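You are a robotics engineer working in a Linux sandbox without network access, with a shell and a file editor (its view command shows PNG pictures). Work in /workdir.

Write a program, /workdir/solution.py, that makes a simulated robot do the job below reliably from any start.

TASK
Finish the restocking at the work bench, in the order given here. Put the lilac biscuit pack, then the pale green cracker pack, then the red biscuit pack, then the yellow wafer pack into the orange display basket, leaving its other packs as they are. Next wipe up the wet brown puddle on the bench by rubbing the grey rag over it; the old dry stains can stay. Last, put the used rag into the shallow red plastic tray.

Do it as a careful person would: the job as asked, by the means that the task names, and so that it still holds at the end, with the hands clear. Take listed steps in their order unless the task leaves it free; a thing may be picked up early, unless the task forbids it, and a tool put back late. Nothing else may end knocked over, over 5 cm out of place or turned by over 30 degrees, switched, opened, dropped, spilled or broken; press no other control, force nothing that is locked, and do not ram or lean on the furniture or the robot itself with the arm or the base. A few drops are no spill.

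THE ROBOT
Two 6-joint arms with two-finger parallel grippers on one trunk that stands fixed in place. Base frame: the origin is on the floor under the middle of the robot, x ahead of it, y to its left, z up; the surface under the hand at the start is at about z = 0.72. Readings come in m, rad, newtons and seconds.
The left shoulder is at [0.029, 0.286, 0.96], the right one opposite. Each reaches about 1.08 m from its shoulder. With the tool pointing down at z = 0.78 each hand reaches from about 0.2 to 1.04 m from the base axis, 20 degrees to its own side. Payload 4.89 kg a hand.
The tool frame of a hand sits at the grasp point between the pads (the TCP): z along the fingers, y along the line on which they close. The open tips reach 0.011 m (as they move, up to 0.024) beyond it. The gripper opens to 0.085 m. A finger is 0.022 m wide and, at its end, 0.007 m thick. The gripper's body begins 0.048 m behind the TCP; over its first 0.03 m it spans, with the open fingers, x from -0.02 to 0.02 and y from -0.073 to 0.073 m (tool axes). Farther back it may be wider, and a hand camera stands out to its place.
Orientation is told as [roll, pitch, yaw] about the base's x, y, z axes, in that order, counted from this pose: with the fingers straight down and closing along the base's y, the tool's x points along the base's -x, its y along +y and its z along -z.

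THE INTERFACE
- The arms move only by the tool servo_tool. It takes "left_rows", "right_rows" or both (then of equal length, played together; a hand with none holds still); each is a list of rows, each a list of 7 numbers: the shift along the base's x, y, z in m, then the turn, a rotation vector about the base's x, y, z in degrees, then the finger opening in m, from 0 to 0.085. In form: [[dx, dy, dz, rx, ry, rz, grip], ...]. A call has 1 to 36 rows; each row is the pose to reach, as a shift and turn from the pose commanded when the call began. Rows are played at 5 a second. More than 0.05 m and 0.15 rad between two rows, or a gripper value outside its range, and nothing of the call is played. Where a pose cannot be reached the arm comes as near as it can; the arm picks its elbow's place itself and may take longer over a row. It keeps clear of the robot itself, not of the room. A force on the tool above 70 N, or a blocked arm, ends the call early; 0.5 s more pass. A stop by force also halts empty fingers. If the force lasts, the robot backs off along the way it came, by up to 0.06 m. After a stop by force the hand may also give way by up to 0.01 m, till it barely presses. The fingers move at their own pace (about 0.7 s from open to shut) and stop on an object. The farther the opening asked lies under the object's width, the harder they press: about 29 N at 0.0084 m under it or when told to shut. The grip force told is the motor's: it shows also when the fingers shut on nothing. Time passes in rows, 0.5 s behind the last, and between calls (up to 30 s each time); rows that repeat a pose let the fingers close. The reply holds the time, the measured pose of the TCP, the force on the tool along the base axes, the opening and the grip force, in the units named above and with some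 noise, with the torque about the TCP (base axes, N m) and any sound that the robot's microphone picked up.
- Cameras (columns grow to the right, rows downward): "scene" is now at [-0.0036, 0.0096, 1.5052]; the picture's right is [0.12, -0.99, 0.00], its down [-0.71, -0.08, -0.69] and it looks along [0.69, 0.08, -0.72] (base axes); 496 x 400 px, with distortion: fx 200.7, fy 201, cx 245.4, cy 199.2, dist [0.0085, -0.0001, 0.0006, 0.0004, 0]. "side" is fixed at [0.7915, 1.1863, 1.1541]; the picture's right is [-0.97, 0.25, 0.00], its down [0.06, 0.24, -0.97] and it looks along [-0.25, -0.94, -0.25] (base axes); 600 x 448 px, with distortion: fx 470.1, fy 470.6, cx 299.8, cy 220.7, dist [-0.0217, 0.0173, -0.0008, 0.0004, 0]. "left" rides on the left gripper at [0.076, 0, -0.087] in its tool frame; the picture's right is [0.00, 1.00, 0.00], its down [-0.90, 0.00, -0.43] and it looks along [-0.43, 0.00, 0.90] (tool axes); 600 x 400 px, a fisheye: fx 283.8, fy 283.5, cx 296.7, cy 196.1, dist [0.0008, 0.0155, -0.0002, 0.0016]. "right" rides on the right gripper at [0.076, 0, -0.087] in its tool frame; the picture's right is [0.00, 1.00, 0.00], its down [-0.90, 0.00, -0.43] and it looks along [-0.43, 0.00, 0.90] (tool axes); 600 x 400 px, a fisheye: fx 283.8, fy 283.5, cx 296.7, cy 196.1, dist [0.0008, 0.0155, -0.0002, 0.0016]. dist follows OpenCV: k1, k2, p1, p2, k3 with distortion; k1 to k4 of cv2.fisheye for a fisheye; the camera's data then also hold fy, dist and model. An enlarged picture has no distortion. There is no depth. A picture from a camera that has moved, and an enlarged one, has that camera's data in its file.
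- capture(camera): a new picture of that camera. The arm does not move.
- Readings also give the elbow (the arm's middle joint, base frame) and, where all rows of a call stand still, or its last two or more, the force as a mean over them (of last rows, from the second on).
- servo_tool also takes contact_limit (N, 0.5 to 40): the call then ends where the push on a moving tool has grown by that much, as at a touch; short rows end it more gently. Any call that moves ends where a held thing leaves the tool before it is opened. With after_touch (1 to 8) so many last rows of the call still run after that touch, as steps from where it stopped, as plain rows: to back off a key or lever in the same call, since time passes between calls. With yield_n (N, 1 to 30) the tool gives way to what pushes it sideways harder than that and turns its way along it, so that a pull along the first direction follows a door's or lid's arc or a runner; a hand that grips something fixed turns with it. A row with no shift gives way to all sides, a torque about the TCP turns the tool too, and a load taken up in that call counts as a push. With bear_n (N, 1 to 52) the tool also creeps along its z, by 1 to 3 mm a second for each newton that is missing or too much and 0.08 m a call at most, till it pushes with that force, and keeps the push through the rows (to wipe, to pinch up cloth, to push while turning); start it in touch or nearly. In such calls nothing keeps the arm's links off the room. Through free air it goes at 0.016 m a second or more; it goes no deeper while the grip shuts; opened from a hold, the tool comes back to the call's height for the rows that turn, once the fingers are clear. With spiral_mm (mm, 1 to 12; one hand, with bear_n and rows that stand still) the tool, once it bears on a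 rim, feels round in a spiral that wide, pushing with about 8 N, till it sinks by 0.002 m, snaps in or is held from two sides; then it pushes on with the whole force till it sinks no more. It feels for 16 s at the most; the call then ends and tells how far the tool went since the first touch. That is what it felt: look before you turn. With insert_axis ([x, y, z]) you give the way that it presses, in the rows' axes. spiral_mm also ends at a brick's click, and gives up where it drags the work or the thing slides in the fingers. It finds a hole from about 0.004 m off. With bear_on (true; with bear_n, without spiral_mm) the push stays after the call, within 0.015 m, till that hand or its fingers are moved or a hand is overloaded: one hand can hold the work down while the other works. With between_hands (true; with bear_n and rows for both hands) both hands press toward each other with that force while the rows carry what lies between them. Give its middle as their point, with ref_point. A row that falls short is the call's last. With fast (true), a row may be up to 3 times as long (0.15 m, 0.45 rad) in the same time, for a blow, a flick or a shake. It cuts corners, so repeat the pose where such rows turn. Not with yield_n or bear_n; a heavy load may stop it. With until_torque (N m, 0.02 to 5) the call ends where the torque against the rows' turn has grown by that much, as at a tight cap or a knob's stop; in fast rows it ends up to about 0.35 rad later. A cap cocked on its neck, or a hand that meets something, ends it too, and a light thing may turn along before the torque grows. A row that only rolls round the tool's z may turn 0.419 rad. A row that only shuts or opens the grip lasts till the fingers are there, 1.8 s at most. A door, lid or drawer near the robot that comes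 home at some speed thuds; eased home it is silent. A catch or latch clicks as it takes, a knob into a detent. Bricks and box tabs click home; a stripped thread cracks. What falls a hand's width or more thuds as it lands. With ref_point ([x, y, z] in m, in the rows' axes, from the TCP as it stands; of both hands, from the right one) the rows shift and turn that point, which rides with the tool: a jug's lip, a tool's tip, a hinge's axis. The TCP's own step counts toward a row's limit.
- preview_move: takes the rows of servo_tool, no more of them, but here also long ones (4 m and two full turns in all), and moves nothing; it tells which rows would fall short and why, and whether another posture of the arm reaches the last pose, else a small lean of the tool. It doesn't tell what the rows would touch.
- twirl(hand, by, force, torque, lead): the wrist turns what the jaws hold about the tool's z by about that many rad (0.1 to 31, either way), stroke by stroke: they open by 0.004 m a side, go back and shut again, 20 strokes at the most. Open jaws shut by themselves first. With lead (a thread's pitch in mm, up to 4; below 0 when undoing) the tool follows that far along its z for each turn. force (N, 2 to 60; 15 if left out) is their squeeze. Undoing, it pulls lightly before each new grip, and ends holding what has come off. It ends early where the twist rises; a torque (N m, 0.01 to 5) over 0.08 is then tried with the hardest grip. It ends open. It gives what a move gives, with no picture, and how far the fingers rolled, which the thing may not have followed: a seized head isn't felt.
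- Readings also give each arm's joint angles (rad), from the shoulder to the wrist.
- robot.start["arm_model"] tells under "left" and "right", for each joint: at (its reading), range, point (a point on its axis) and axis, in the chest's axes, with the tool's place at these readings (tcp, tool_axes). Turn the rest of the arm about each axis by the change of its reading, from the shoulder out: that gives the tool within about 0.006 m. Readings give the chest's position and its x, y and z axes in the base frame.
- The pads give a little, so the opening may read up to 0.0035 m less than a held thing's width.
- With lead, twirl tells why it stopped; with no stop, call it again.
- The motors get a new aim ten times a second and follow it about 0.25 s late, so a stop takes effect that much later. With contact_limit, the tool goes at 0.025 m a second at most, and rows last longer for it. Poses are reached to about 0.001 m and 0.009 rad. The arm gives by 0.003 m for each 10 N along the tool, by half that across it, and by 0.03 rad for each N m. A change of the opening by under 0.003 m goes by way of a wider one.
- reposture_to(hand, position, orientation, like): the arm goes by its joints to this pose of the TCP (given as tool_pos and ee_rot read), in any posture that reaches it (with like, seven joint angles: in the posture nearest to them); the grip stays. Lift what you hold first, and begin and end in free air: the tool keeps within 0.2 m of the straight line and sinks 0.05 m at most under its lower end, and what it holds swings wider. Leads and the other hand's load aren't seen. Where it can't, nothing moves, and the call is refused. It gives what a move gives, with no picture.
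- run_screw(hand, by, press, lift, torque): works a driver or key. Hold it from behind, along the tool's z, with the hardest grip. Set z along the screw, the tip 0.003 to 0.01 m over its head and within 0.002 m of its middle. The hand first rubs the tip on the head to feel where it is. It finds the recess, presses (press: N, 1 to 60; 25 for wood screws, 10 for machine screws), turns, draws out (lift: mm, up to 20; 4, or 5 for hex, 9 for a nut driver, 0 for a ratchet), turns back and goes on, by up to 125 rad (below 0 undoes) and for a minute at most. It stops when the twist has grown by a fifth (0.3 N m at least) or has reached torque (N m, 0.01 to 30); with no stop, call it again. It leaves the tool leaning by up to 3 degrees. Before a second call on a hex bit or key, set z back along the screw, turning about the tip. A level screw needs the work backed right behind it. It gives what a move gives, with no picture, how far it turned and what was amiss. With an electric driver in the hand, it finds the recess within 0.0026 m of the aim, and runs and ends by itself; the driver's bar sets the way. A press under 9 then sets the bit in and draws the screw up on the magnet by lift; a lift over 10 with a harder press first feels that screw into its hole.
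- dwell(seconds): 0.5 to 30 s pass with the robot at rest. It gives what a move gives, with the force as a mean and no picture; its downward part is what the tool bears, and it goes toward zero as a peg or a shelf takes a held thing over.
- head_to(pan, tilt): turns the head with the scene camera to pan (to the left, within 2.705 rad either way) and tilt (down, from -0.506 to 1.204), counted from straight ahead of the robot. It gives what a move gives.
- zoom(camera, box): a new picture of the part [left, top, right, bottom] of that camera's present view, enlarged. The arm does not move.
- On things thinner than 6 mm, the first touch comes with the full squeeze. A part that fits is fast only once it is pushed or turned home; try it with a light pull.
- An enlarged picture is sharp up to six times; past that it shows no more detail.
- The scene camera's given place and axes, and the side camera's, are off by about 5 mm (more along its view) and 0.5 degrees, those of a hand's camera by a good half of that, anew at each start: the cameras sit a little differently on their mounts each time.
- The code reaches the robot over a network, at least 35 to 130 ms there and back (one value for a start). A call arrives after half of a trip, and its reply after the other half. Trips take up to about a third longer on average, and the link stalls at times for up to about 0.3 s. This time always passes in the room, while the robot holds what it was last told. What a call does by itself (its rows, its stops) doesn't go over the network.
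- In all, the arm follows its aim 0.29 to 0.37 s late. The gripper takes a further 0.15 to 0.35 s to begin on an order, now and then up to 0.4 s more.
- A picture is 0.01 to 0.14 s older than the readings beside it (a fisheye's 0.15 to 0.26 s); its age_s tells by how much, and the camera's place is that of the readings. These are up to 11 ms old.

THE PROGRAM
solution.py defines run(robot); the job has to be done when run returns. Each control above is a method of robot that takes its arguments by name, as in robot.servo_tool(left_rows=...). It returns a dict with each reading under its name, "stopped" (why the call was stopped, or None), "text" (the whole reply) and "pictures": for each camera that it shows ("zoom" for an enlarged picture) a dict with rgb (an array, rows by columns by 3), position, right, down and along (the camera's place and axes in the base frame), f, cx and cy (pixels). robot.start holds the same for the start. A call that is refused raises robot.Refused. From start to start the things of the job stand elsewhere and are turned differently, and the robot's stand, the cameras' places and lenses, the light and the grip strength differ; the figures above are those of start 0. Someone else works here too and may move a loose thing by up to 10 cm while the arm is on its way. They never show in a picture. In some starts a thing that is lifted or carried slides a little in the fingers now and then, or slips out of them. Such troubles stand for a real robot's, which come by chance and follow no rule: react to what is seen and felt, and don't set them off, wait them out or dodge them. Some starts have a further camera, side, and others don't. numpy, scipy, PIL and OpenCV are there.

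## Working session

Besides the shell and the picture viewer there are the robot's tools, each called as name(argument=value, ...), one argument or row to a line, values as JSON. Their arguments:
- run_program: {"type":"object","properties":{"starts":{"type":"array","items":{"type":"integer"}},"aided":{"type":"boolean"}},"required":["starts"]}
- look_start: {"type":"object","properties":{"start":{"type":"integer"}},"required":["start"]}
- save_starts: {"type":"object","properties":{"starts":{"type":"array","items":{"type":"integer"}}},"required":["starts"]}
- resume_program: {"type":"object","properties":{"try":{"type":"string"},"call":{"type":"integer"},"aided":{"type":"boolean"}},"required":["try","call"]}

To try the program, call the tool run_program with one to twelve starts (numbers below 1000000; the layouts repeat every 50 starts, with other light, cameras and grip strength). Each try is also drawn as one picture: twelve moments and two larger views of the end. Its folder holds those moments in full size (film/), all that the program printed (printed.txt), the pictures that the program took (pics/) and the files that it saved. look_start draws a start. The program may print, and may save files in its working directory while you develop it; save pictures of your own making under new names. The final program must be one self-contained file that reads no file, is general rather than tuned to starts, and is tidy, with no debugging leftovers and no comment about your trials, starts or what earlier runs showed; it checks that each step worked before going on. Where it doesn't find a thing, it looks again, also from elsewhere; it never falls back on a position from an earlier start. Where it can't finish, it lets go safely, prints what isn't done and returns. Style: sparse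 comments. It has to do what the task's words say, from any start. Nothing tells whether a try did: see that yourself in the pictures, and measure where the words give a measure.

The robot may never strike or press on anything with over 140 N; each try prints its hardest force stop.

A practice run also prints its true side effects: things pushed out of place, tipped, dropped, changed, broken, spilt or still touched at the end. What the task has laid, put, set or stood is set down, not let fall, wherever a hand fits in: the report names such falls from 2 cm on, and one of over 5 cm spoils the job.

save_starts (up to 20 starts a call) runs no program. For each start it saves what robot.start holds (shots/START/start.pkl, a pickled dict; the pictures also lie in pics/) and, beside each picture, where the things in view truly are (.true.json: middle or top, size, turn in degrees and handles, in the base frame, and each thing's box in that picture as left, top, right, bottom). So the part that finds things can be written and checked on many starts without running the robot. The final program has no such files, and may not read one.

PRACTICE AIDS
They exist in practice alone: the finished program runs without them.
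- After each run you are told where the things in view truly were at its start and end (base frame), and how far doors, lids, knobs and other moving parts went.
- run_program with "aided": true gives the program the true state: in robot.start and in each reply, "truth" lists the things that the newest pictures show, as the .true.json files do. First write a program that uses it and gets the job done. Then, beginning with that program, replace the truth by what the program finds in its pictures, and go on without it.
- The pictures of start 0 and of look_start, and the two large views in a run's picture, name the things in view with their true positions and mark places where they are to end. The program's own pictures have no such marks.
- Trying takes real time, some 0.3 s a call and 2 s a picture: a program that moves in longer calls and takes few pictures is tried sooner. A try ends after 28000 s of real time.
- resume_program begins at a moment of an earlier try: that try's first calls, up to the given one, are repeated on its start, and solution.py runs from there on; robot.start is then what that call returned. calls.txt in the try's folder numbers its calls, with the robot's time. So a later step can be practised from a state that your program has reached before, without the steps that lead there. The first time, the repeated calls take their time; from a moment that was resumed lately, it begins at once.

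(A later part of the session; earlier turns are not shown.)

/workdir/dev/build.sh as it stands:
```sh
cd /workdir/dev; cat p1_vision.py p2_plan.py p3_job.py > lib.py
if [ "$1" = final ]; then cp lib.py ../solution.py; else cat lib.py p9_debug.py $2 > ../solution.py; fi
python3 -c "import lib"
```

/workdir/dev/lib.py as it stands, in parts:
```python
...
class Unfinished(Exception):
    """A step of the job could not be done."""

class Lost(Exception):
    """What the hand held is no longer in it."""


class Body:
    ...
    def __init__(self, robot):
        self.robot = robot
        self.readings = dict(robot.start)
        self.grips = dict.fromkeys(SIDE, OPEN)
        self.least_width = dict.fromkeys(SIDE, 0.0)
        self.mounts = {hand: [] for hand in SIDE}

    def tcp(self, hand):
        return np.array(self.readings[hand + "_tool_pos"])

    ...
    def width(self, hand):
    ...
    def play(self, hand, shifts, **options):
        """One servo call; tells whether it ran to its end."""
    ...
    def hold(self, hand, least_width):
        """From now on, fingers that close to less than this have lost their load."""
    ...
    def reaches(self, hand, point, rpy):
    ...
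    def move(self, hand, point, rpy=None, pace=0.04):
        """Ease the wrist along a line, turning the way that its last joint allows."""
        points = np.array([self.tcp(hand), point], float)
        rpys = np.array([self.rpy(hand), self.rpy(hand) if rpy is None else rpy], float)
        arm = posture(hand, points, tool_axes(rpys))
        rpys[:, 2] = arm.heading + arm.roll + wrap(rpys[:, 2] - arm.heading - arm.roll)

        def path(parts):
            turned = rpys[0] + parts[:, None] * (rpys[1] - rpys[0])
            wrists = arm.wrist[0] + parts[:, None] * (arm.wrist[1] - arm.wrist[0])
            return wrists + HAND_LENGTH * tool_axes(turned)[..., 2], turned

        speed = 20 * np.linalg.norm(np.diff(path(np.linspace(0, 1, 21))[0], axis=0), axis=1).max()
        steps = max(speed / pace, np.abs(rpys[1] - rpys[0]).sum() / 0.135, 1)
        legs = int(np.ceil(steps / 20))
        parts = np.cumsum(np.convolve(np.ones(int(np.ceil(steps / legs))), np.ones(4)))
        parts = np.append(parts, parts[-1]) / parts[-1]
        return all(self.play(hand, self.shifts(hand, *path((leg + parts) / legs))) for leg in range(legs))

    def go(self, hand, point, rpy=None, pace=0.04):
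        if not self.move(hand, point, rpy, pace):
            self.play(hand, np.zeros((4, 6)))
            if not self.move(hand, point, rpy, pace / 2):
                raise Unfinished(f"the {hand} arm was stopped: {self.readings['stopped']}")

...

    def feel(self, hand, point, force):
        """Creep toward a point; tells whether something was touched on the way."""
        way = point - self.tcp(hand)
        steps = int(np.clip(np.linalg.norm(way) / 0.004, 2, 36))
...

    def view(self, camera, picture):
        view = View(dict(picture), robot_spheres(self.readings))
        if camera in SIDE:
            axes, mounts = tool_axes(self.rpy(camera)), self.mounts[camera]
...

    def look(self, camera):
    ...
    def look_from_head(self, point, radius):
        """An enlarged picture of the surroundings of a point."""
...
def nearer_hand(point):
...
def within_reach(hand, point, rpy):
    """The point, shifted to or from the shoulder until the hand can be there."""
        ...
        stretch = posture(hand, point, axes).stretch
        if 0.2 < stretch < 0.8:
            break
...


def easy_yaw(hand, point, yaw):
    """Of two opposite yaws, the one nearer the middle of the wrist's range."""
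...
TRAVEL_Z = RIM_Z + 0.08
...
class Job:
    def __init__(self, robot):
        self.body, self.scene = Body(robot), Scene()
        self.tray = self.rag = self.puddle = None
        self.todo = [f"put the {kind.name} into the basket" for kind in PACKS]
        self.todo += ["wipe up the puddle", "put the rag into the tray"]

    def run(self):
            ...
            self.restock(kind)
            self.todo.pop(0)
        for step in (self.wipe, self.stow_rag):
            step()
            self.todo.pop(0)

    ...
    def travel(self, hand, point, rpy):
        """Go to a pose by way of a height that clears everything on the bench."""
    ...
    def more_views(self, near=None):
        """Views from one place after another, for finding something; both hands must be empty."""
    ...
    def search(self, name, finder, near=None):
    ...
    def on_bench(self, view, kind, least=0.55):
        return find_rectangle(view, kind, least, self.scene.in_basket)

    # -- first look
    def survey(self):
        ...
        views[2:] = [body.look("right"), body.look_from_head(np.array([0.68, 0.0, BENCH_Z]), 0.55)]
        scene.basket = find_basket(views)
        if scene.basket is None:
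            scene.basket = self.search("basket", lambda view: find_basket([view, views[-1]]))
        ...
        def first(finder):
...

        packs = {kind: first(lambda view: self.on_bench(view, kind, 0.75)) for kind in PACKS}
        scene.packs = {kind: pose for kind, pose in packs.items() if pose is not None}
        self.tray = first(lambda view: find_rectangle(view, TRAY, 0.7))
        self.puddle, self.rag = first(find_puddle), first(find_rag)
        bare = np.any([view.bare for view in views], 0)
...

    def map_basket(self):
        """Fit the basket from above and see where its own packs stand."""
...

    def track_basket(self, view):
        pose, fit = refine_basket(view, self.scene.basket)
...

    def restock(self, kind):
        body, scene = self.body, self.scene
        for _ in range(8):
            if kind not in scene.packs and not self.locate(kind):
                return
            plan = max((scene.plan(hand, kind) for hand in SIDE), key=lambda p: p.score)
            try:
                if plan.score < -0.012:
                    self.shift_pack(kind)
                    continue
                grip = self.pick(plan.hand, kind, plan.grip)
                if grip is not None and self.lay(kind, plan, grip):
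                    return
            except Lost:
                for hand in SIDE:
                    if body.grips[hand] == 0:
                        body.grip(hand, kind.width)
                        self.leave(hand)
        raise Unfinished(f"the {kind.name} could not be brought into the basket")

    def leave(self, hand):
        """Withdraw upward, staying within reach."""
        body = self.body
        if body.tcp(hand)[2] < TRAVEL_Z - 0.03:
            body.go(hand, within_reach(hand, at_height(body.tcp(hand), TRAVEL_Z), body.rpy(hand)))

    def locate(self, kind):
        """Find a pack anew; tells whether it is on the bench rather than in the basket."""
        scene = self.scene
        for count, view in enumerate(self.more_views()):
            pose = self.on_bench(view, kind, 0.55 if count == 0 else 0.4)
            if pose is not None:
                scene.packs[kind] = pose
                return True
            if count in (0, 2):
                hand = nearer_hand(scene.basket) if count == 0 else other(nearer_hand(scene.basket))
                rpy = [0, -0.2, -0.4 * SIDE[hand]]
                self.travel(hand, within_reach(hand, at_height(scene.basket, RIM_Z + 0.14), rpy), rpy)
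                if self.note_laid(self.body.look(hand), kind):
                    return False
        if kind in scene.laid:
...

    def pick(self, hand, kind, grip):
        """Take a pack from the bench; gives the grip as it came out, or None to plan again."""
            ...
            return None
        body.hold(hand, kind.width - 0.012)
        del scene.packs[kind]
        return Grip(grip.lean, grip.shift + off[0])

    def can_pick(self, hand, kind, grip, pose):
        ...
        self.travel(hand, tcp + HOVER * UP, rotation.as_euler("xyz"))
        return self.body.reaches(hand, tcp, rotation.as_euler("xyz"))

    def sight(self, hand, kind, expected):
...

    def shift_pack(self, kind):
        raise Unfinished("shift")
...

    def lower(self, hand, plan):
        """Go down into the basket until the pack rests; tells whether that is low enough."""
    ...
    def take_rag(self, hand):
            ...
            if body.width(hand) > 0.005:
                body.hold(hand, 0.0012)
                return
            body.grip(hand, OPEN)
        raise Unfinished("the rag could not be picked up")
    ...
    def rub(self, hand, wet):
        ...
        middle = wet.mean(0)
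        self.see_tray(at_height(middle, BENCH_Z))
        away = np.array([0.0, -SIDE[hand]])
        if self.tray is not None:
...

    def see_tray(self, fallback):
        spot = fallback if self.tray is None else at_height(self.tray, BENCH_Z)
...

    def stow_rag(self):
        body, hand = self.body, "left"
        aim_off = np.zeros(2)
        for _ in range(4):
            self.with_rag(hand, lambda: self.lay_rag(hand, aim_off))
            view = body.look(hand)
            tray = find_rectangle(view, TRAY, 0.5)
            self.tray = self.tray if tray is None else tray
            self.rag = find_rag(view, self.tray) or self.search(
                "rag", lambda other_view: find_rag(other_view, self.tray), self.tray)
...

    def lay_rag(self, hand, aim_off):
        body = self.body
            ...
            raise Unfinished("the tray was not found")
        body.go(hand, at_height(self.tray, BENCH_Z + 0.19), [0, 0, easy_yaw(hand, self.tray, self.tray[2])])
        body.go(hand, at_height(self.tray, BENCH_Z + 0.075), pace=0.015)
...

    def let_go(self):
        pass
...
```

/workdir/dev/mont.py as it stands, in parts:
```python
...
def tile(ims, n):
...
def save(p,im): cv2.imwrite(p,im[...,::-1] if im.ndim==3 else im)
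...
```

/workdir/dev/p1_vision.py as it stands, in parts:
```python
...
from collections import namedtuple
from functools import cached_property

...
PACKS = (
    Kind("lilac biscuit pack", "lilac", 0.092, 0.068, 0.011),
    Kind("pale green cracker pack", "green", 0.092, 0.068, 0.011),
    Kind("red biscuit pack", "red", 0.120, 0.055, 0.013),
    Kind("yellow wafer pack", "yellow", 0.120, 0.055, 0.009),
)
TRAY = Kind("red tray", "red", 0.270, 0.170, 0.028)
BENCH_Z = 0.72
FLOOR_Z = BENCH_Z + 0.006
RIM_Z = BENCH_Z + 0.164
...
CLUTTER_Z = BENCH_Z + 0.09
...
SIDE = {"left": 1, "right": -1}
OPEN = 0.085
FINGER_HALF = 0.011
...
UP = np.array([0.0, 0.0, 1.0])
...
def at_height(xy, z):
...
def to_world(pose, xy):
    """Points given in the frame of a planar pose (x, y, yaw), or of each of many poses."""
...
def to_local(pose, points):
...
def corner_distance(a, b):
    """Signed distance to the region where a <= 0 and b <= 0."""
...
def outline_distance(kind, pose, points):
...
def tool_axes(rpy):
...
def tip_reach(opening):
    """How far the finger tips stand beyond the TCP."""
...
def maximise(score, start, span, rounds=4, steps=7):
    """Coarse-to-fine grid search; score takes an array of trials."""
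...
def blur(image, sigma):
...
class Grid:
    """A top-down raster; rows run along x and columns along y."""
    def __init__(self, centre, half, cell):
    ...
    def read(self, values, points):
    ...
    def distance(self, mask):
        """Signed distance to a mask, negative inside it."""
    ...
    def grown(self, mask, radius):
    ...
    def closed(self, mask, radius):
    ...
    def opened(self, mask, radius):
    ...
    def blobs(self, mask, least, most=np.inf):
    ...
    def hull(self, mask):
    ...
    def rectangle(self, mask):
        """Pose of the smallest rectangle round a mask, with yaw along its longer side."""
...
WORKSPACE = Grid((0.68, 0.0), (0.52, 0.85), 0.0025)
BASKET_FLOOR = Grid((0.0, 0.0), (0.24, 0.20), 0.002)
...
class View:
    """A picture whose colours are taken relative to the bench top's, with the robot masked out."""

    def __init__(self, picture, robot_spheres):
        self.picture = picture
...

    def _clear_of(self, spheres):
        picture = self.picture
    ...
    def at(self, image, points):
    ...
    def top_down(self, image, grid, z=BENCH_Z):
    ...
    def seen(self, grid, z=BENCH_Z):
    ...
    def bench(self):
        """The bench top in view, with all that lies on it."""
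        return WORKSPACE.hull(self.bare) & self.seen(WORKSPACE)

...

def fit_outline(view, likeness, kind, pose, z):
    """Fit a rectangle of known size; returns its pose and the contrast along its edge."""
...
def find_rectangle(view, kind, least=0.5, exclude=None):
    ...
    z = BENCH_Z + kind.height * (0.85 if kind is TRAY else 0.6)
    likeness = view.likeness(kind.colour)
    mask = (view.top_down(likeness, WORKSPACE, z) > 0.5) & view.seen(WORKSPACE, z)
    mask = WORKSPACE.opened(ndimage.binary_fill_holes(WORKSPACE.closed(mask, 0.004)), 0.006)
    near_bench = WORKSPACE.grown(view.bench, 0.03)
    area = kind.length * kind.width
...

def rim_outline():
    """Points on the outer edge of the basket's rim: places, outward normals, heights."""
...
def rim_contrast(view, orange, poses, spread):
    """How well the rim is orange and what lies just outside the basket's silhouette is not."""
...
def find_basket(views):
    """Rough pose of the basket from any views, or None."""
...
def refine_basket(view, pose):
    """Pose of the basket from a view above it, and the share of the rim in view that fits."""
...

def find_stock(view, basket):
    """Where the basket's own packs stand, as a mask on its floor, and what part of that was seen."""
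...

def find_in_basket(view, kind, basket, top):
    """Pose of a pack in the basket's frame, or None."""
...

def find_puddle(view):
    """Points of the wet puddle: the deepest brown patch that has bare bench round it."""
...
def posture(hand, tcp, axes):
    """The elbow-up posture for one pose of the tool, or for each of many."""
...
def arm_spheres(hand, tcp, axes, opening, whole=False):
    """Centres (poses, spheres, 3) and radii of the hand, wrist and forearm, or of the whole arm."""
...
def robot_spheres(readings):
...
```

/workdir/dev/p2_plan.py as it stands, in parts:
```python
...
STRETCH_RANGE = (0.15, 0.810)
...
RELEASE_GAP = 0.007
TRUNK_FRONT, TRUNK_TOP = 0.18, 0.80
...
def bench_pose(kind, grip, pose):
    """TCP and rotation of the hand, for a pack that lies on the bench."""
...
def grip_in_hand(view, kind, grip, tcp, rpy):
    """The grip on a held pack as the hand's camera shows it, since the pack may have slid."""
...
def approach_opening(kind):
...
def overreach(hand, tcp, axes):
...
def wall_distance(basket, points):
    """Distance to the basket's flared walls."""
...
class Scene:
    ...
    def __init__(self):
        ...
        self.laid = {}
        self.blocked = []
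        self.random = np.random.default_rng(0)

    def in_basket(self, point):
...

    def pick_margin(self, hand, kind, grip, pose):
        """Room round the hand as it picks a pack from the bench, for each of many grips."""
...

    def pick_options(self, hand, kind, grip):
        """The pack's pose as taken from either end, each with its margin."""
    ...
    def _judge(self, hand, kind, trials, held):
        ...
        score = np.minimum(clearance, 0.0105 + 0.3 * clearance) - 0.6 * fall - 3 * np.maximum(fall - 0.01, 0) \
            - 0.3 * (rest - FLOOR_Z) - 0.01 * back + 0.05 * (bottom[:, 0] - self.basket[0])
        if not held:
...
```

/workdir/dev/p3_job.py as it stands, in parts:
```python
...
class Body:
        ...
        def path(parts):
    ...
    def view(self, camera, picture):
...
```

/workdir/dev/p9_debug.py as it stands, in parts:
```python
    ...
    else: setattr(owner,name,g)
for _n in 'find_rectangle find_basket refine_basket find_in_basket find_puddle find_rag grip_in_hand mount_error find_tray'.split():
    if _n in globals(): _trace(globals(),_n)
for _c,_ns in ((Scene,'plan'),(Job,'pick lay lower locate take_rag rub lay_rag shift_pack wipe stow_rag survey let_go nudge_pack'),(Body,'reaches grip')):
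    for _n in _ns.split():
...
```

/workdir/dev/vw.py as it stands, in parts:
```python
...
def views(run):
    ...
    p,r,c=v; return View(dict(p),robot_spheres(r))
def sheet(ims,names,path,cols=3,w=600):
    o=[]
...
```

```bash
cd /workdir/dev; cat > ed.py <<'E'
def sub(path, old, new):
    s=open(path).read()
    assert s.count(old)==1, (s.count(old), old[:80])
    open(path,'w').write(s.replace(old,new))
def between(path, a, b, new):
    s=open(path).read()
    assert s.count(a)==1, (s.count(a), a)
    i=s.index(a); j=s.index(b,i+1) if b else len(s)
    open(path,'w').write(s[:i]+new+s[j:])
V,P,J,D='p1_vision.py','p2_plan.py','p3_job.py','p9_debug.py'
E
python3 - <<'E'
from ed import *
between(V,'    def __init__(self, picture, robot_spheres):','    def _clear_of','''    def __init__(self, picture, robot_spheres, white=None, known_bench=False):
        self.picture, self.known_bench = picture, known_bench
        raw = picture["rgb"].astype(np.float32)
        self.clear = self._clear_of(robot_spheres) & (raw.max(2) > 8)
        spots = at_height(Grid((0.56, 0.0), (0.26, 0.5), 0.01).xy, BENCH_Z)
        colours = self.at(raw, spots)[self.at(self.clear, spots) > 0.99]
        if white is None:
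            pale = colours[(colours.min(1) > 0.6 * colours.max(1)) & (colours.max(1) > 90)]
            white = np.median(pale if len(pale) > 30 else raw.reshape(-1, 3), 0) + 1e-3
        levels = colours / white
        levels = levels[(levels.min(1) > 0.93 * levels.max(1)) & (levels.min(1) > 0.6)]
        self.white = white * (np.median(levels) if len(levels) > 200 else 1)
        self.rgb = blur(raw / self.white, 0.7)
        hue, self.sat, self.value = cv2.split(cv2.cvtColor(self.rgb, cv2.COLOR_RGB2HSV))
        self.hue = np.where(hue > 300, hue - 360, hue)

''')
sub(V,'return WORKSPACE.hull(self.bare) & self.seen(WORKSPACE)','return WORKSPACE.hull(self.bare | self.known_bench) & self.seen(WORKSPACE)')
between(V,'def fit_outline(','def rim_outline','''def fit_outline(view, likeness, kind, seeds, z):
    """Fit a rectangle of known size; returns its pose and the contrast along its edge."""
    half = np.array([kind.length, kind.width]) / 2
    along = np.linspace(-0.85, 0.85, 12)
    normals = np.repeat([[1, 0], [-1, 0], [0, 1], [0, -1]], len(along), 0)
    edge = (normals + np.tile(along, 4)[:, None] * np.abs(normals[:, ::-1])) * half

    def contrast(poses, spread):
        inside, outside = (at_height(to_world(poses, edge + s * normals), z) for s in (-spread, spread))
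        weight = 0.4 + 0.6 * view.at(view.clear, outside)
        return ((view.at(likeness, inside) - view.at(likeness, outside)) * weight).mean(1)

    seeds = np.array(seeds, float)
    pose, _ = maximise(lambda p: sum(contrast(p, s) for s in (0.001, 0.003, 0.007)),
                       seeds[contrast(seeds, 0.01).argmax()], [0.015, 0.015, 0.12], rounds=5)
    return pose, float(contrast(pose[None], 0.007)[0])


def find_rectangle(view, kind, least=0.5, exclude=None):
    """Pose of the pack or tray of this kind on the bench, or None."""
    grid, z = WORKSPACE, BENCH_Z + kind.height * (0.85 if kind is TRAY else 0.6)
    likeness = view.likeness(kind.colour)
    mask = (view.top_down(likeness * view.clear, grid, z) > 0.5) & grid.grown(view.bench, 0.05)
    mask = grid.opened(ndimage.binary_fill_holes(grid.closed(mask, 0.004)), 0.006)
    half, area, fits = np.array([kind.length, kind.width]) / 2, kind.length * kind.width, []
    for blob in grid.blobs(mask, 0.3 * area, 1.8 * area):
        # Part of the thing may be hidden, so each corner of what shows is tried as a true corner.
        seeds = []
        for turn in (0, np.pi / 2):
            frame = grid.rectangle(blob) + turn * UP
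            slack = half - np.abs(to_local(frame, grid.xy[blob])).max(0)
            shifts = slack * [[0, 0], [1, 1], [1, -1], [-1, 1], [-1, -1]]
            seeds.extend(at_height(to_world(frame, shifts), frame[2]))
        pose, fit = fit_outline(view, likeness, kind, seeds, z)
        if fit > least and view.bench[blob].mean() > 0.15 and not (exclude and exclude(pose)):
            fits.append((pose, fit))
    return max(fits, key=lambda found: found[1])[0] if fits else None


''')
sub(V,'''def find_stock(view, basket):''','''def basket_has_moved(view, pose):
    """Whether the rim in a close view fits clearly better somewhere else."""
    orange = view.likeness("orange")

    def best(span, steps):
        return maximise(lambda p: rim_contrast(view, orange, p, 0.009), pose, span, 3, steps)[1]

    return best([0.11, 0.11, 0.2], 15) > 1.2 * best([0.002, 0.002, 0.01], 3) + 0.05


def find_stock(view, basket):''')
sub(P,'''    likeness = view.likeness(kind.colour)
    pose, fit = max((fit_outline(moved, likeness, kind, [x, 0, 0], BENCH_Z + 0.6 * kind.height)
                     for x in (0, -0.025, 0.025)), key=lambda found: round(found[1], 1))
''','''    seeds = np.outer(np.linspace(-0.04, 0.04, 17), [1, 0, 0])
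    pose, fit = fit_outline(moved, view.likeness(kind.colour), kind, seeds, BENCH_Z + 0.6 * kind.height)
''')
E
cat > vw_add.txt <<'E'
E
python3 - <<'E'
import sys; sys.path.insert(0,'/workdir/dev')
from ed import *
sub('vw.py','''def sheet(''','''def allviews(run):
    V=views(run); W={}; out=[]; bench=False
    for n,(p,r,c) in enumerate(V):
        v=View(dict(p),robot_spheres(r),W.get(c),bench); W.setdefault(c,v.white); v.r=r; v.cam=c; out.append(v)
        if n==4: bench=WORKSPACE.hull(np.any([x.bare for x in out],0))
    return out
def sheet(''')
E
sh build.sh; python3 -c "
from vw import *
import time
for run,b,ns in (('008_start0',[1.011,0.017,1.570],[8,9,12,13,15,18,19,21,24]),('008_start1',[0.911,-0.032,1.562],[8,9,12,13,15,18,25,26,32,33])):
    A=allviews(run); b=np.array(b); ims=[]
    for n in ns:
        v=A[n]; t=time.time()
        print(run,n,np.round(refine_basket(v,b)[0]-b,3),round(refine_basket(v,b)[1],2),[int(basket_has_moved(v,b+d)) for d in ([0,0,0],[.015,0,0],[0,.015,0],[-.03,0,0],[0,-.03,0],[.06,.06,0])],round(time.time()-t,1))
        ims.append((v.at(v.rgb,at_height(to_world(b,BASKET_FLOOR.xy),0.745))*200).clip(0,255).astype(np.uint8))
    from mont import *
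    save('/tmp/%s.png'%run,tile(ims,10))
    if run[-1]=='1':
        for n in (38,40,41): print(n,find_rectangle(A[n],TRAY,0.3))
        print(find_rectangle(A[28],PACKS[3],0.45))
save('/tmp/v.png',np.vstack([cv2.imread('/tmp/008_start%d.png'%i)[...,::-1] for i in (0,1)]))
"
```

```text
008_start0 8 [-0.001 -0.009  0.   ] 0.97 [0, 1, 0, 1, 0, 1] 2.6
008_start0 9 [-0.001  0.001  0.006] 0.95 [0, 1, 0, 1, 0, 1] 1.9
008_start0 12 [-0.001 -0.021  0.001] 0.9 [0, 1, 0, 1, 0, 1] 1.8
008_start0 13 [-0.001 -0.002  0.01 ] 0.82 [0, 1, 0, 1, 1, 1] 1.8
008_start0 15 [-0.002  0.     0.004] 0.97 [0, 1, 1, 1, 1, 1] 1.6
008_start0 18 [-0.003  0.001  0.002] 0.67 [0, 0, 1, 0, 1, 1] 1.7
008_start0 19 [-0.003  0.     0.   ] 0.89 [0, 1, 1, 1, 1, 1] 1.7
008_start0 21 [-0.002  0.     0.005] 0.98 [0, 1, 1, 1, 1, 1] 1.8
008_start0 24 [-0.002 -0.002 -0.001] 0.95 [0, 1, 1, 1, 1, 1] 1.7
008_start1 8 [ 0.    -0.022  0.014] 0.76 [0, 1, 1, 1, 0, 1] 1.5
008_start1 9 [ 0.    -0.023  0.012] 0.74 [0, 1, 1, 1, 0, 1] 1.6
008_start1 12 [-0.003  0.001 -0.008] 0.8 [0, 1, 1, 1, 0, 1] 1.5
008_start1 13 [-0.003  0.001  0.   ] 0.71 [0, 1, 1, 1, 0, 1] 1.5
008_start1 15 [-0.003 -0.001  0.001] 0.88 [0, 1, 1, 1, 1, 1] 1.5
008_start1 18 [-0.     0.001  0.007] 0.85 [0, 1, 1, 1, 1, 1] 1.4
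008_start1 25 [ 0.005 -0.004 -0.051] 0.53 [0, 1, 1, 1, 1, 1] 1.5
008_start1 26 [-0.002 -0.002  0.008] 0.66 [0, 1, 1, 1, 0, 1] 1.5
008_start1 32 [-0.001 -0.004  0.001] 0.65 [0, 1, 1, 1, 1, 1] 1.5
008_start1 33 [-0.004  0.001  0.024] 0.72 [0, 1, 1, 1, 1, 1] 1.4
38 [0.32097618 0.31577218 2.14669347]
40 [0.31175231 0.31173862 2.13524937]
41 [0.31846904 0.31508351 2.12864799]
[ 0.50426095 -0.43644664  2.96571404]
```

View /tmp/v.png

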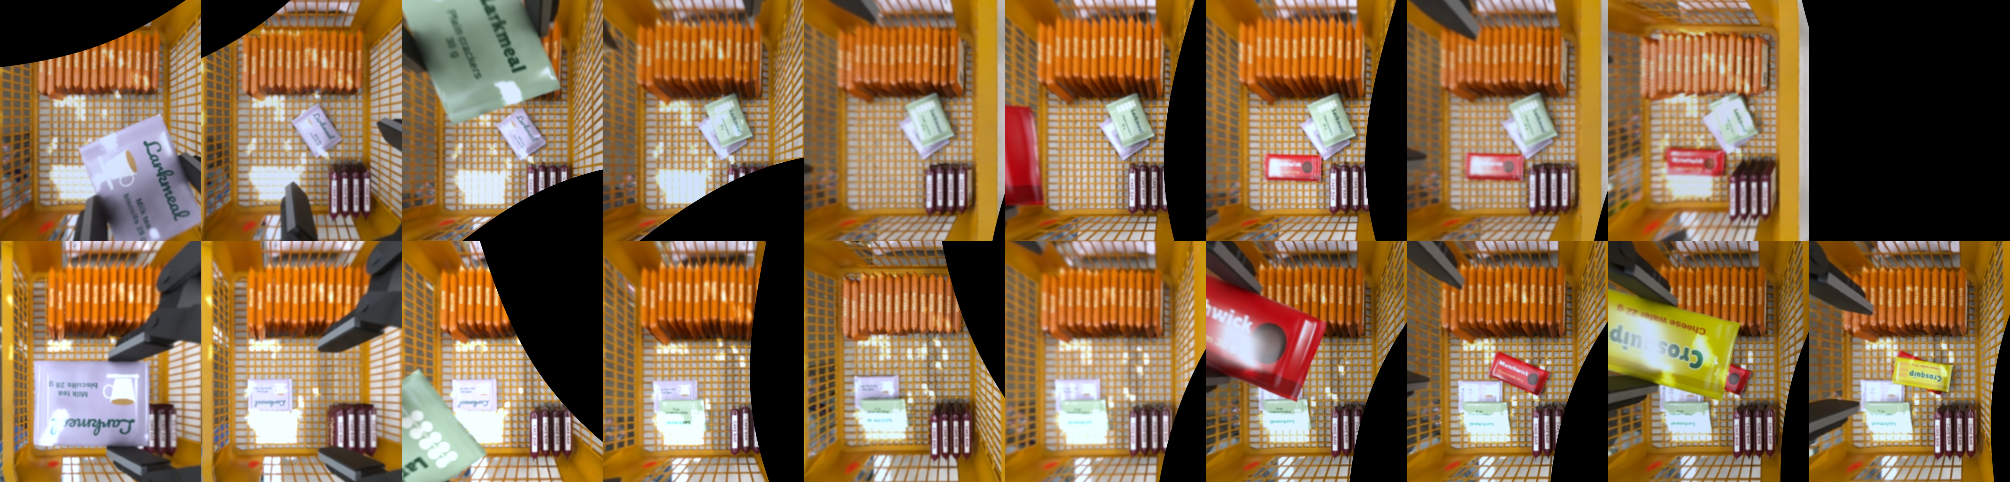

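```bash
cd /workdir/dev; rm -f vw_add.txt; python3 - <<'E'
from ed import *
sub(V,'''        self.rgb = blur(raw / self.white, 0.7)
''','''        self.rgb = blur(raw / self.white, 0.7)
        self.glare = raw[..., 1] > 0.96 * max(raw[..., 1].max(), 235)
''')
between(V,'def find_in_basket(','def find_puddle','''def find_in_basket(view, kind, basket, expected=None, top=FLOOR_Z + 0.02):
    """Pose of a pack in the basket's frame, or None."""
    grid = BASKET_FLOOR
    points = at_height(to_world(basket, grid.xy), top)
    inside = (np.abs(grid.xy) < [0.21, 0.16]).all(-1) & (view.at(view.clear, points) > 0.99)
    glare = view.at(view.glare, points) > 0.3
    red, green, blue = np.moveaxis(np.log(view.at(view.rgb, points) + 0.02), -1, 0)
    # The light in the basket is tinged orange, so the colours are judged more loosely.
    mask = {"lilac": (blue > green) & (blue + red - 2 * green > 0.08) & (green > -0.7) & (red - green < 0.2),
            "green": (2 * green - red - blue > 0.1) & (green > red + 0.01) & (green - blue < 0.4),
            "red": (red - green > 0.35) & (green - blue < 0.3 * (red - green)) & (red > -0.6),
            "yellow": (green - blue > 0.5) & (red - green < 0.14)}[kind.colour]
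    mask = ndimage.binary_fill_holes(grid.closed(grid.opened(mask & inside & ~glare, 0.003), 0.006))
    if expected is not None and (mask | glare)[outline_distance(kind, expected, grid.xy) < 0].mean() > 0.65:
        return expected
    blobs = grid.blobs(grid.opened(mask, 0.01), 0.3 * kind.length * kind.width)
    return grid.rectangle(blobs[0]) if blobs else None


''')
sub(V,'return best([0.11, 0.11, 0.2], 15)','return best([0.11, 0.11, 0.2], 13)')

# planner
sub(P,'''        self.blocked = []
''','''        self.blocked = []
        self.refused = []
''')
between(P,'    def pick_margin(','    def pick_options','''    def room(self, hand, kind, tcp, axes, opening):
        """Room round the hand as it comes down to a pack on the bench, for each of many poses."""
        points, radii = arm_spheres(hand, tcp, axes, opening)
        z = points[..., 2]
        gaps = [wall_distance(self.basket, points + rise * UP) - 0.003 for rise in (0, 0.05, 0.1, 0.15)]
        gaps.append(corner_distance(WORKSPACE.read(self.clutter, points), z - CLUTTER_Z))
        gaps.append(corner_distance(points[..., 0] - TRUNK_FRONT, z - TRUNK_TOP) - 0.01)
        gaps += [corner_distance(outline_distance(other, place, points), z - BENCH_Z - other.height) + 0.008
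                 for other, place in self.packs.items() if other is not kind]
        room = np.minimum((np.minimum.reduce(gaps) - radii).min(1), 0.02)
        for refused_hand, refused_axes in self.refused:
            room -= 0.03 * (refused_hand == hand) * (np.linalg.norm(axes - refused_axes, axis=(1, 2)) < 0.25)
        return room - 3 * np.maximum(overreach(hand, tcp, axes), overreach(hand, tcp + 0.1 * UP, axes))

    def pick_margin(self, hand, kind, grip, pose):
        tcp, rotation = bench_pose(kind, grip, pose)
        return self.room(hand, kind, tcp, rotation.as_matrix() * [-1, 1, -1], approach_opening(kind))

    def way_out(self, kind, bench):
        """The shortest slide that brings a hemmed-in pack into the open."""
        grid, pose = WORKSPACE, self.packs[kind]
        flat = [-grid.distance(bench) + 0.03, self.clutter - 0.01,
                wall_distance(self.basket, at_height(grid.xy, BENCH_Z)) - 0.08]
        flat += [outline_distance(other, place, grid.xy) for other, place in self.packs.items() if other is not kind]
        outline = to_world(pose, Grid((0, 0), np.array([kind.length, kind.width]) / 2, 0.011).xy.reshape(-1, 2))
        turns = np.radians(np.arange(0, 360, 15))
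        slides = np.stack([np.cos(turns), np.sin(turns)], -1)[:, None] * np.linspace(0.03, 0.15, 13)[:, None]
        room = np.minimum(grid.read(np.minimum.reduce(flat), outline + slides[:, :, None]).min(-1), 0.035)
        off_centre = np.linalg.norm(pose[:2] + slides - [0.52, -0.15], axis=-1)
        score = room + np.minimum.accumulate(room, 1) - 0.1 * np.linalg.norm(slides, axis=-1) - 0.15 * off_centre
        return slides[np.unravel_index(score.argmax(), score.shape)]

    def press_pose(self, kind):
        """The roomiest way to set the shut fingers on a pack: room, hand, TCP and orientation."""
        count, options = 1500, []
        spots = self.random.uniform(-0.3, 0.3, (count, 2)) * [kind.length, kind.width]
        rpys = self.random.uniform(-1, 1, (count, 3)) * [0, 0.6, np.pi]
        axes = tool_axes(rpys)
        top = BENCH_Z + kind.height + FINGER_HALF * np.abs(np.sin(rpys[:, 1]))
        tcp = at_height(to_world(self.packs[kind], spots), top) - tip_reach(0) * axes[..., 2]
        for hand in SIDE:
            room = self.room(hand, kind, tcp, axes, 0) - 0.01 * rpys[:, 1] ** 2 \\
                - 0.2 * np.linalg.norm(spots, axis=1) - 0.0005 * np.abs(posture(hand, tcp, axes).roll)
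            options.append((room.max(), hand, tcp[room.argmax()], rpys[room.argmax()]))
        return max(options, key=lambda option: option[0])

''')
sub(P,'''            - 0.3 * (rest - FLOOR_Z) - 0.01 * back + 0.05 * (bottom[:, 0] - self.basket[0])''',
'''            - 0.45 * (rest - FLOOR_Z) - 0.01 * back \\
            + np.where(rest > FLOOR_Z, -0.002, 0.05 * (bottom[:, 0] - self.basket[0]))''')

# body
sub(J,'''class Lost(Exception):''','''class Blocked(Unfinished):
    """An arm did not get where it was sent."""


class Lost(Exception):''')
sub(J,'''        self.mounts = {hand: [] for hand in SIDE}
''','''        self.mounts = {hand: [] for hand in SIDE}
        self.whites = {}
        self.bench = np.zeros(WORKSPACE.shape, bool)
''')
sub(J,'''        return all(self.play(hand, self.shifts(hand, *path((leg + parts) / legs))) for leg in range(legs))
''','''        played = all(self.play(hand, self.shifts(hand, *path((leg + parts) / legs))) for leg in range(legs))
        return played and np.linalg.norm(self.tcp(hand) - point) < 0.015
''')
between(J,'                raise Unfinished(f"the {hand} arm was stopped','    def feel','''                raise Blocked(f"the {hand} arm did not reach {np.round(point, 2)}")

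    def rise(self, hand, z, pace=0.04):
        if self.tcp(hand)[2] < z - 0.01:
            self.go(hand, within_reach(hand, at_height(self.tcp(hand), z), self.rpy(hand)), pace=pace)

''')
sub(J,'''        view = View(dict(picture), robot_spheres(self.readings))
''','''        view = View(dict(picture), robot_spheres(self.readings), self.whites.get(camera), self.bench)
        self.whites.setdefault(camera, view.white)
''')
sub(J,'if 0.2 < stretch < 0.8:','if 0.2 < stretch < STRETCH_RANGE[1]:')
sub(J,'''        self.tray = self.rag = self.puddle = None
''','''        self.tray = self.rag = self.puddle = None
        self.taken_from = {}
''')
sub(J,'''            step()
            self.todo.pop(0)
''','''            step()
            self.todo.pop(0)
''')
sub(J,'''        return find_rectangle(view, kind, least, self.scene.in_basket)
''','''        def elsewhere(pose):
            on_tray = self.tray is not None and outline_distance(TRAY, self.tray, pose) < 0.01
            return self.scene.in_basket(pose) or on_tray and kind.colour == TRAY.colour

        return find_rectangle(view, kind, least, elsewhere)
''')
sub(J,'''        scene.basket = find_basket(views)
''','''        body.bench = WORKSPACE.hull(np.any([view.bare for view in views], 0))
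        scene.basket = find_basket(views)
''')
sub(J,'''        self.tray = first(lambda view: find_rectangle(view, TRAY, 0.7))
''','')
sub(J,'''        packs = {kind: first(''','''        self.tray = first(lambda view: find_rectangle(view, TRAY, 0.6))
        packs = {kind: first(''')
between(J,'    def map_basket(self):','    def track_basket','''    def basket_views(self, hands):
        """Views into the basket from above, each of which has corrected its pose."""
        for hand in hands:
            for turn, lean in ((2.8, 0.2), (0.1, -0.2), (1.6, 0.2)):
                above = at_height(self.scene.basket, RIM_Z + 0.16)
                rpy = [0, lean, posture(hand, above, tool_axes([0, 0, 0])).heading - SIDE[hand] * turn]
                self.travel(hand, within_reach(hand, above, rpy), rpy)
                view = self.body.look(hand)
                if self.track_basket(view):
                    yield view

    def map_basket(self):
        """Fit the basket from above and see where its own packs stand."""
        scene = self.scene
        stock, known = np.ones(BASKET_FLOOR.shape, bool), np.zeros(BASKET_FLOOR.shape, bool)
        middle = (np.abs(BASKET_FLOOR.xy) < [0.15, 0.11]).all(-1)
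        hand = nearer_hand(scene.basket)
        for view in self.basket_views((hand, other(hand))):
            found, seen = find_stock(view, scene.basket)
            stock, known = stock & found, known | seen
            if known[middle].mean() > 0.97:
                break
        if known[middle].mean() < 0.7:
            raise Unfinished("the inside of the basket could not be seen")
        scene.stock = BASKET_FLOOR.distance(stock) - 0.003

''')
between(J,'    def restock(self, kind):','    def pick(self','''    def restock(self, kind):
        body, scene = self.body, self.scene
        scene.refused.clear()
        for _ in range(10):
            if kind not in scene.packs and not self.locate(kind):
                return
            plan = max((scene.plan(hand, kind) for hand in SIDE), key=lambda p: p.score)
            try:
                if max(margin[0] for margin, _ in scene.pick_options(plan.hand, kind, plan.grip)) < 0.004:
                    self.slide_pack(kind)
                    continue
                grip = self.pick(plan.hand, kind, plan.grip)
                if grip is not None and self.lay(kind, plan, grip):
                    return
            except Lost:
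                body.grip(plan.hand, kind.width)
            except Blocked:
                scene.refused.append((plan.hand, tool_axes(body.rpy(plan.hand))))
                scene.blocked.append(plan.spot)
            self.put_back(plan.hand)
        raise Unfinished(f"the {kind.name} could not be brought into the basket")

    def locate(self, kind):
        """Find a pack anew; tells whether it is on the bench rather than in the basket."""
        scene = self.scene
        into_basket = self.basket_views((nearer_hand(scene.basket),))
        for count, view in enumerate(self.more_views()):
            pose = self.on_bench(view, kind, 0.55 if count == 0 else 0.45)
            if pose is not None:
                scene.laid.pop(kind, None)
                scene.packs[kind] = pose
                return True
            if kind in scene.laid:
                return False
            view = next(into_basket, None) if count % 2 == 0 else None
            if view is not None and self.note_laid(view, kind):
                return False
        raise Unfinished(f"the {kind.name} was not found")

    def note_laid(self, view, kind):
        """Tells whether a pack shows in the basket, and notes where."""
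        scene = self.scene
        expected, top = scene.laid.get(kind, (None, FLOOR_Z + 0.02))
        spot = find_in_basket(view, kind, scene.basket, expected, top)
        if spot is not None:
            scene.laid[kind] = spot, top
        return spot is not None

''')
sub(J,'''        body.hold(hand, kind.width - 0.012)
''','''        body.hold(hand, kind.width - 0.012)
        self.taken_from[hand] = body.tcp(hand), body.rpy(hand)
''')
sub(J,'''        return self.body.reaches(hand, tcp, rotation.as_euler("xyz"))
''','''        if self.body.reaches(hand, tcp, rotation.as_euler("xyz")):
            return True
        self.scene.refused.append((hand, tool_axes(rotation.as_euler("xyz"))))
        return False
''')
between(J,'    def shift_pack(','    def lower(','''    def slide_pack(self, kind):
        """Draw a hemmed-in pack into the open with the finger tips."""
        body, scene = self.body, self.scene
        scene.packs[kind] = self.search(kind.name, lambda view: self.on_bench(view, kind, 0.4), scene.packs[kind])
        room, hand, tcp, rpy = scene.press_pose(kind)
        if room < -0.005:
            raise Unfinished(f"the {kind.name} lies out of reach")
        slide = scene.way_out(kind, body.bench)
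        del scene.packs[kind]
        scene.refused.clear()
        body.grips[hand] = 0.0
        self.travel(hand, tcp + 0.04 * UP, rpy)
        body.feel(hand, tcp - 0.005 * UP, 3)
        steps = np.clip(np.arange(-2, 18) / 16, 0, 1)
        body.play(hand, np.outer(steps, [*slide, 0, 0, 0, 0]), bear_n=3)
        body.rise(hand, tcp[2] + 0.04, pace=0.015)
        body.grips[hand] = OPEN

    def lay(self, kind, plan, grip):
        """Carry a held pack to the basket and set it down; tells whether it was then seen there."""
        body, scene, hand = self.body, self.scene, plan.hand
        body.rise(hand, body.tcp(hand)[2] + 0.02, pace=0.01)
        for _ in range(6):
            self.travel(hand, plan.entry, plan.rpy)
            view = body.look(hand)
            grip = grip_in_hand(view, kind, grip, body.tcp(hand), body.rpy(hand))
            if basket_has_moved(view, scene.basket) and self.basket_shift(hand) > 0.006 \\
                    or abs(grip.shift - plan.grip.shift) > 0.007:
                plan = scene.plan(hand, kind, grip)
                continue
            if plan.clearance < 0:
                break
            self.travel(hand, plan.entry, plan.rpy)
            if self.lower(hand, plan):
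                body.grip(hand, kind.width + RELEASE_GAP)
                scene.laid[kind] = plan.spot, plan.top
                scene.blocked.clear()
                body.go(hand, plan.entry, pace=0.025)
                return self.note_laid(body.look(hand), kind)
            scene.blocked.append(plan.spot)
            body.go(hand, plan.entry, pace=0.025)
            self.basket_shift(hand)
            plan = scene.plan(hand, kind, grip)
        return False

    def basket_shift(self, hand):
        """Look at the basket again, and tell how far it was from where it was thought to be."""
        before = self.scene.basket
        next(self.basket_views((hand,)), None)
        return np.linalg.norm((self.scene.basket - before) * [1, 1, 0.1])

''')
sub(J,'''                body.hold(hand, 0.0012)
''','''                body.hold(hand, 0.0012)
                self.taken_from[hand] = body.tcp(hand), body.rpy(hand)
''')
s=open(J).read().replace('self.leave(hand)','body.rise(hand, TRAVEL_Z)'); open(J,'w').write(s)
sub(J,'''        aim_off = np.zeros(2)
''','')
sub(J,'self.lay_rag(hand, aim_off))','self.lay_rag(hand))')
between(J,'    def see_tray(','    def stow_rag','''    def see_tray(self, view):
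        pose = find_rectangle(view, TRAY, 0.45)
        if pose is not None:
            self.tray = pose
        return pose is not None

''')
sub(J,'''        self.see_tray(at_height(middle, BENCH_Z))
''','''        self.see_tray(body.look_from_head(at_height(middle if self.tray is None else self.tray, BENCH_Z), 0.3))
''')
sub(J,'''            tray = find_rectangle(view, TRAY, 0.5)
            self.tray = self.tray if tray is None else tray
''','''            self.see_tray(view)
''')
between(J,'    def lay_rag(','        body.go(hand, at_height(self.tray, BENCH_Z + 0.19)','''    def tray_views(self, hand):
        """Views in which to look for the tray while one hand holds the rag."""
        body = self.body
        yield body.look(hand)
        yield body.look_from_head(at_height(body.tcp(hand), BENCH_Z), 0.35)
        yield from self.more_views()

    def lay_rag(self, hand):
        body = self.body
        body.rise(hand, TRAVEL_Z)
        for _ in range(4):
            aim = self.tray
            if aim is not None:
                self.travel(hand, at_height(aim, TRAVEL_Z), [0, 0, easy_yaw(hand, aim, aim[2])])
            if not any(self.see_tray(view) for view in self.tray_views(hand)):
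                raise Unfinished("the tray was not found")
            if aim is not None and np.linalg.norm((self.tray - aim)[:2]) < 0.03:
                break
''')
between(J,'    def let_go(self):',None,'''    # -- giving up

    def put_back(self, hand):
        """Set what a hand still holds down where it was taken from."""
        body = self.body
        if body.least_width[hand]:
            tcp, rpy = self.taken_from[hand]
            with suppress(Lost):
                self.travel(hand, tcp + 0.05 * UP, rpy)
                body.feel(hand, tcp, 4)
            body.grip(hand, min(OPEN, body.width(hand) + 0.025))
        body.rise(hand, TRAVEL_Z - 0.02, pace=0.025)

    def let_go(self):
        for step in (self.put_back, self.park):
            for hand in SIDE:
                with suppress(Unfinished, Lost, self.body.robot.Refused):
                    step(hand)


def run(robot):
    job = Job(robot)
    try:
        job.run()
    except (Unfinished, robot.Refused) as problem:
        print(f"Stopped: {problem}. Not done: {'; '.join(job.todo)}.")
    finally:
        job.let_go()
''')
sub(V,'from functools','from contextlib import suppress\nfrom functools')
sub(D,"mount_error find_tray","basket_has_moved")
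sub(D,"shift_pack","slide_pack basket_shift put_back")
sub(D,"'reaches grip'","'reaches'")
E
sh build.sh
```

```text
(no output)
```

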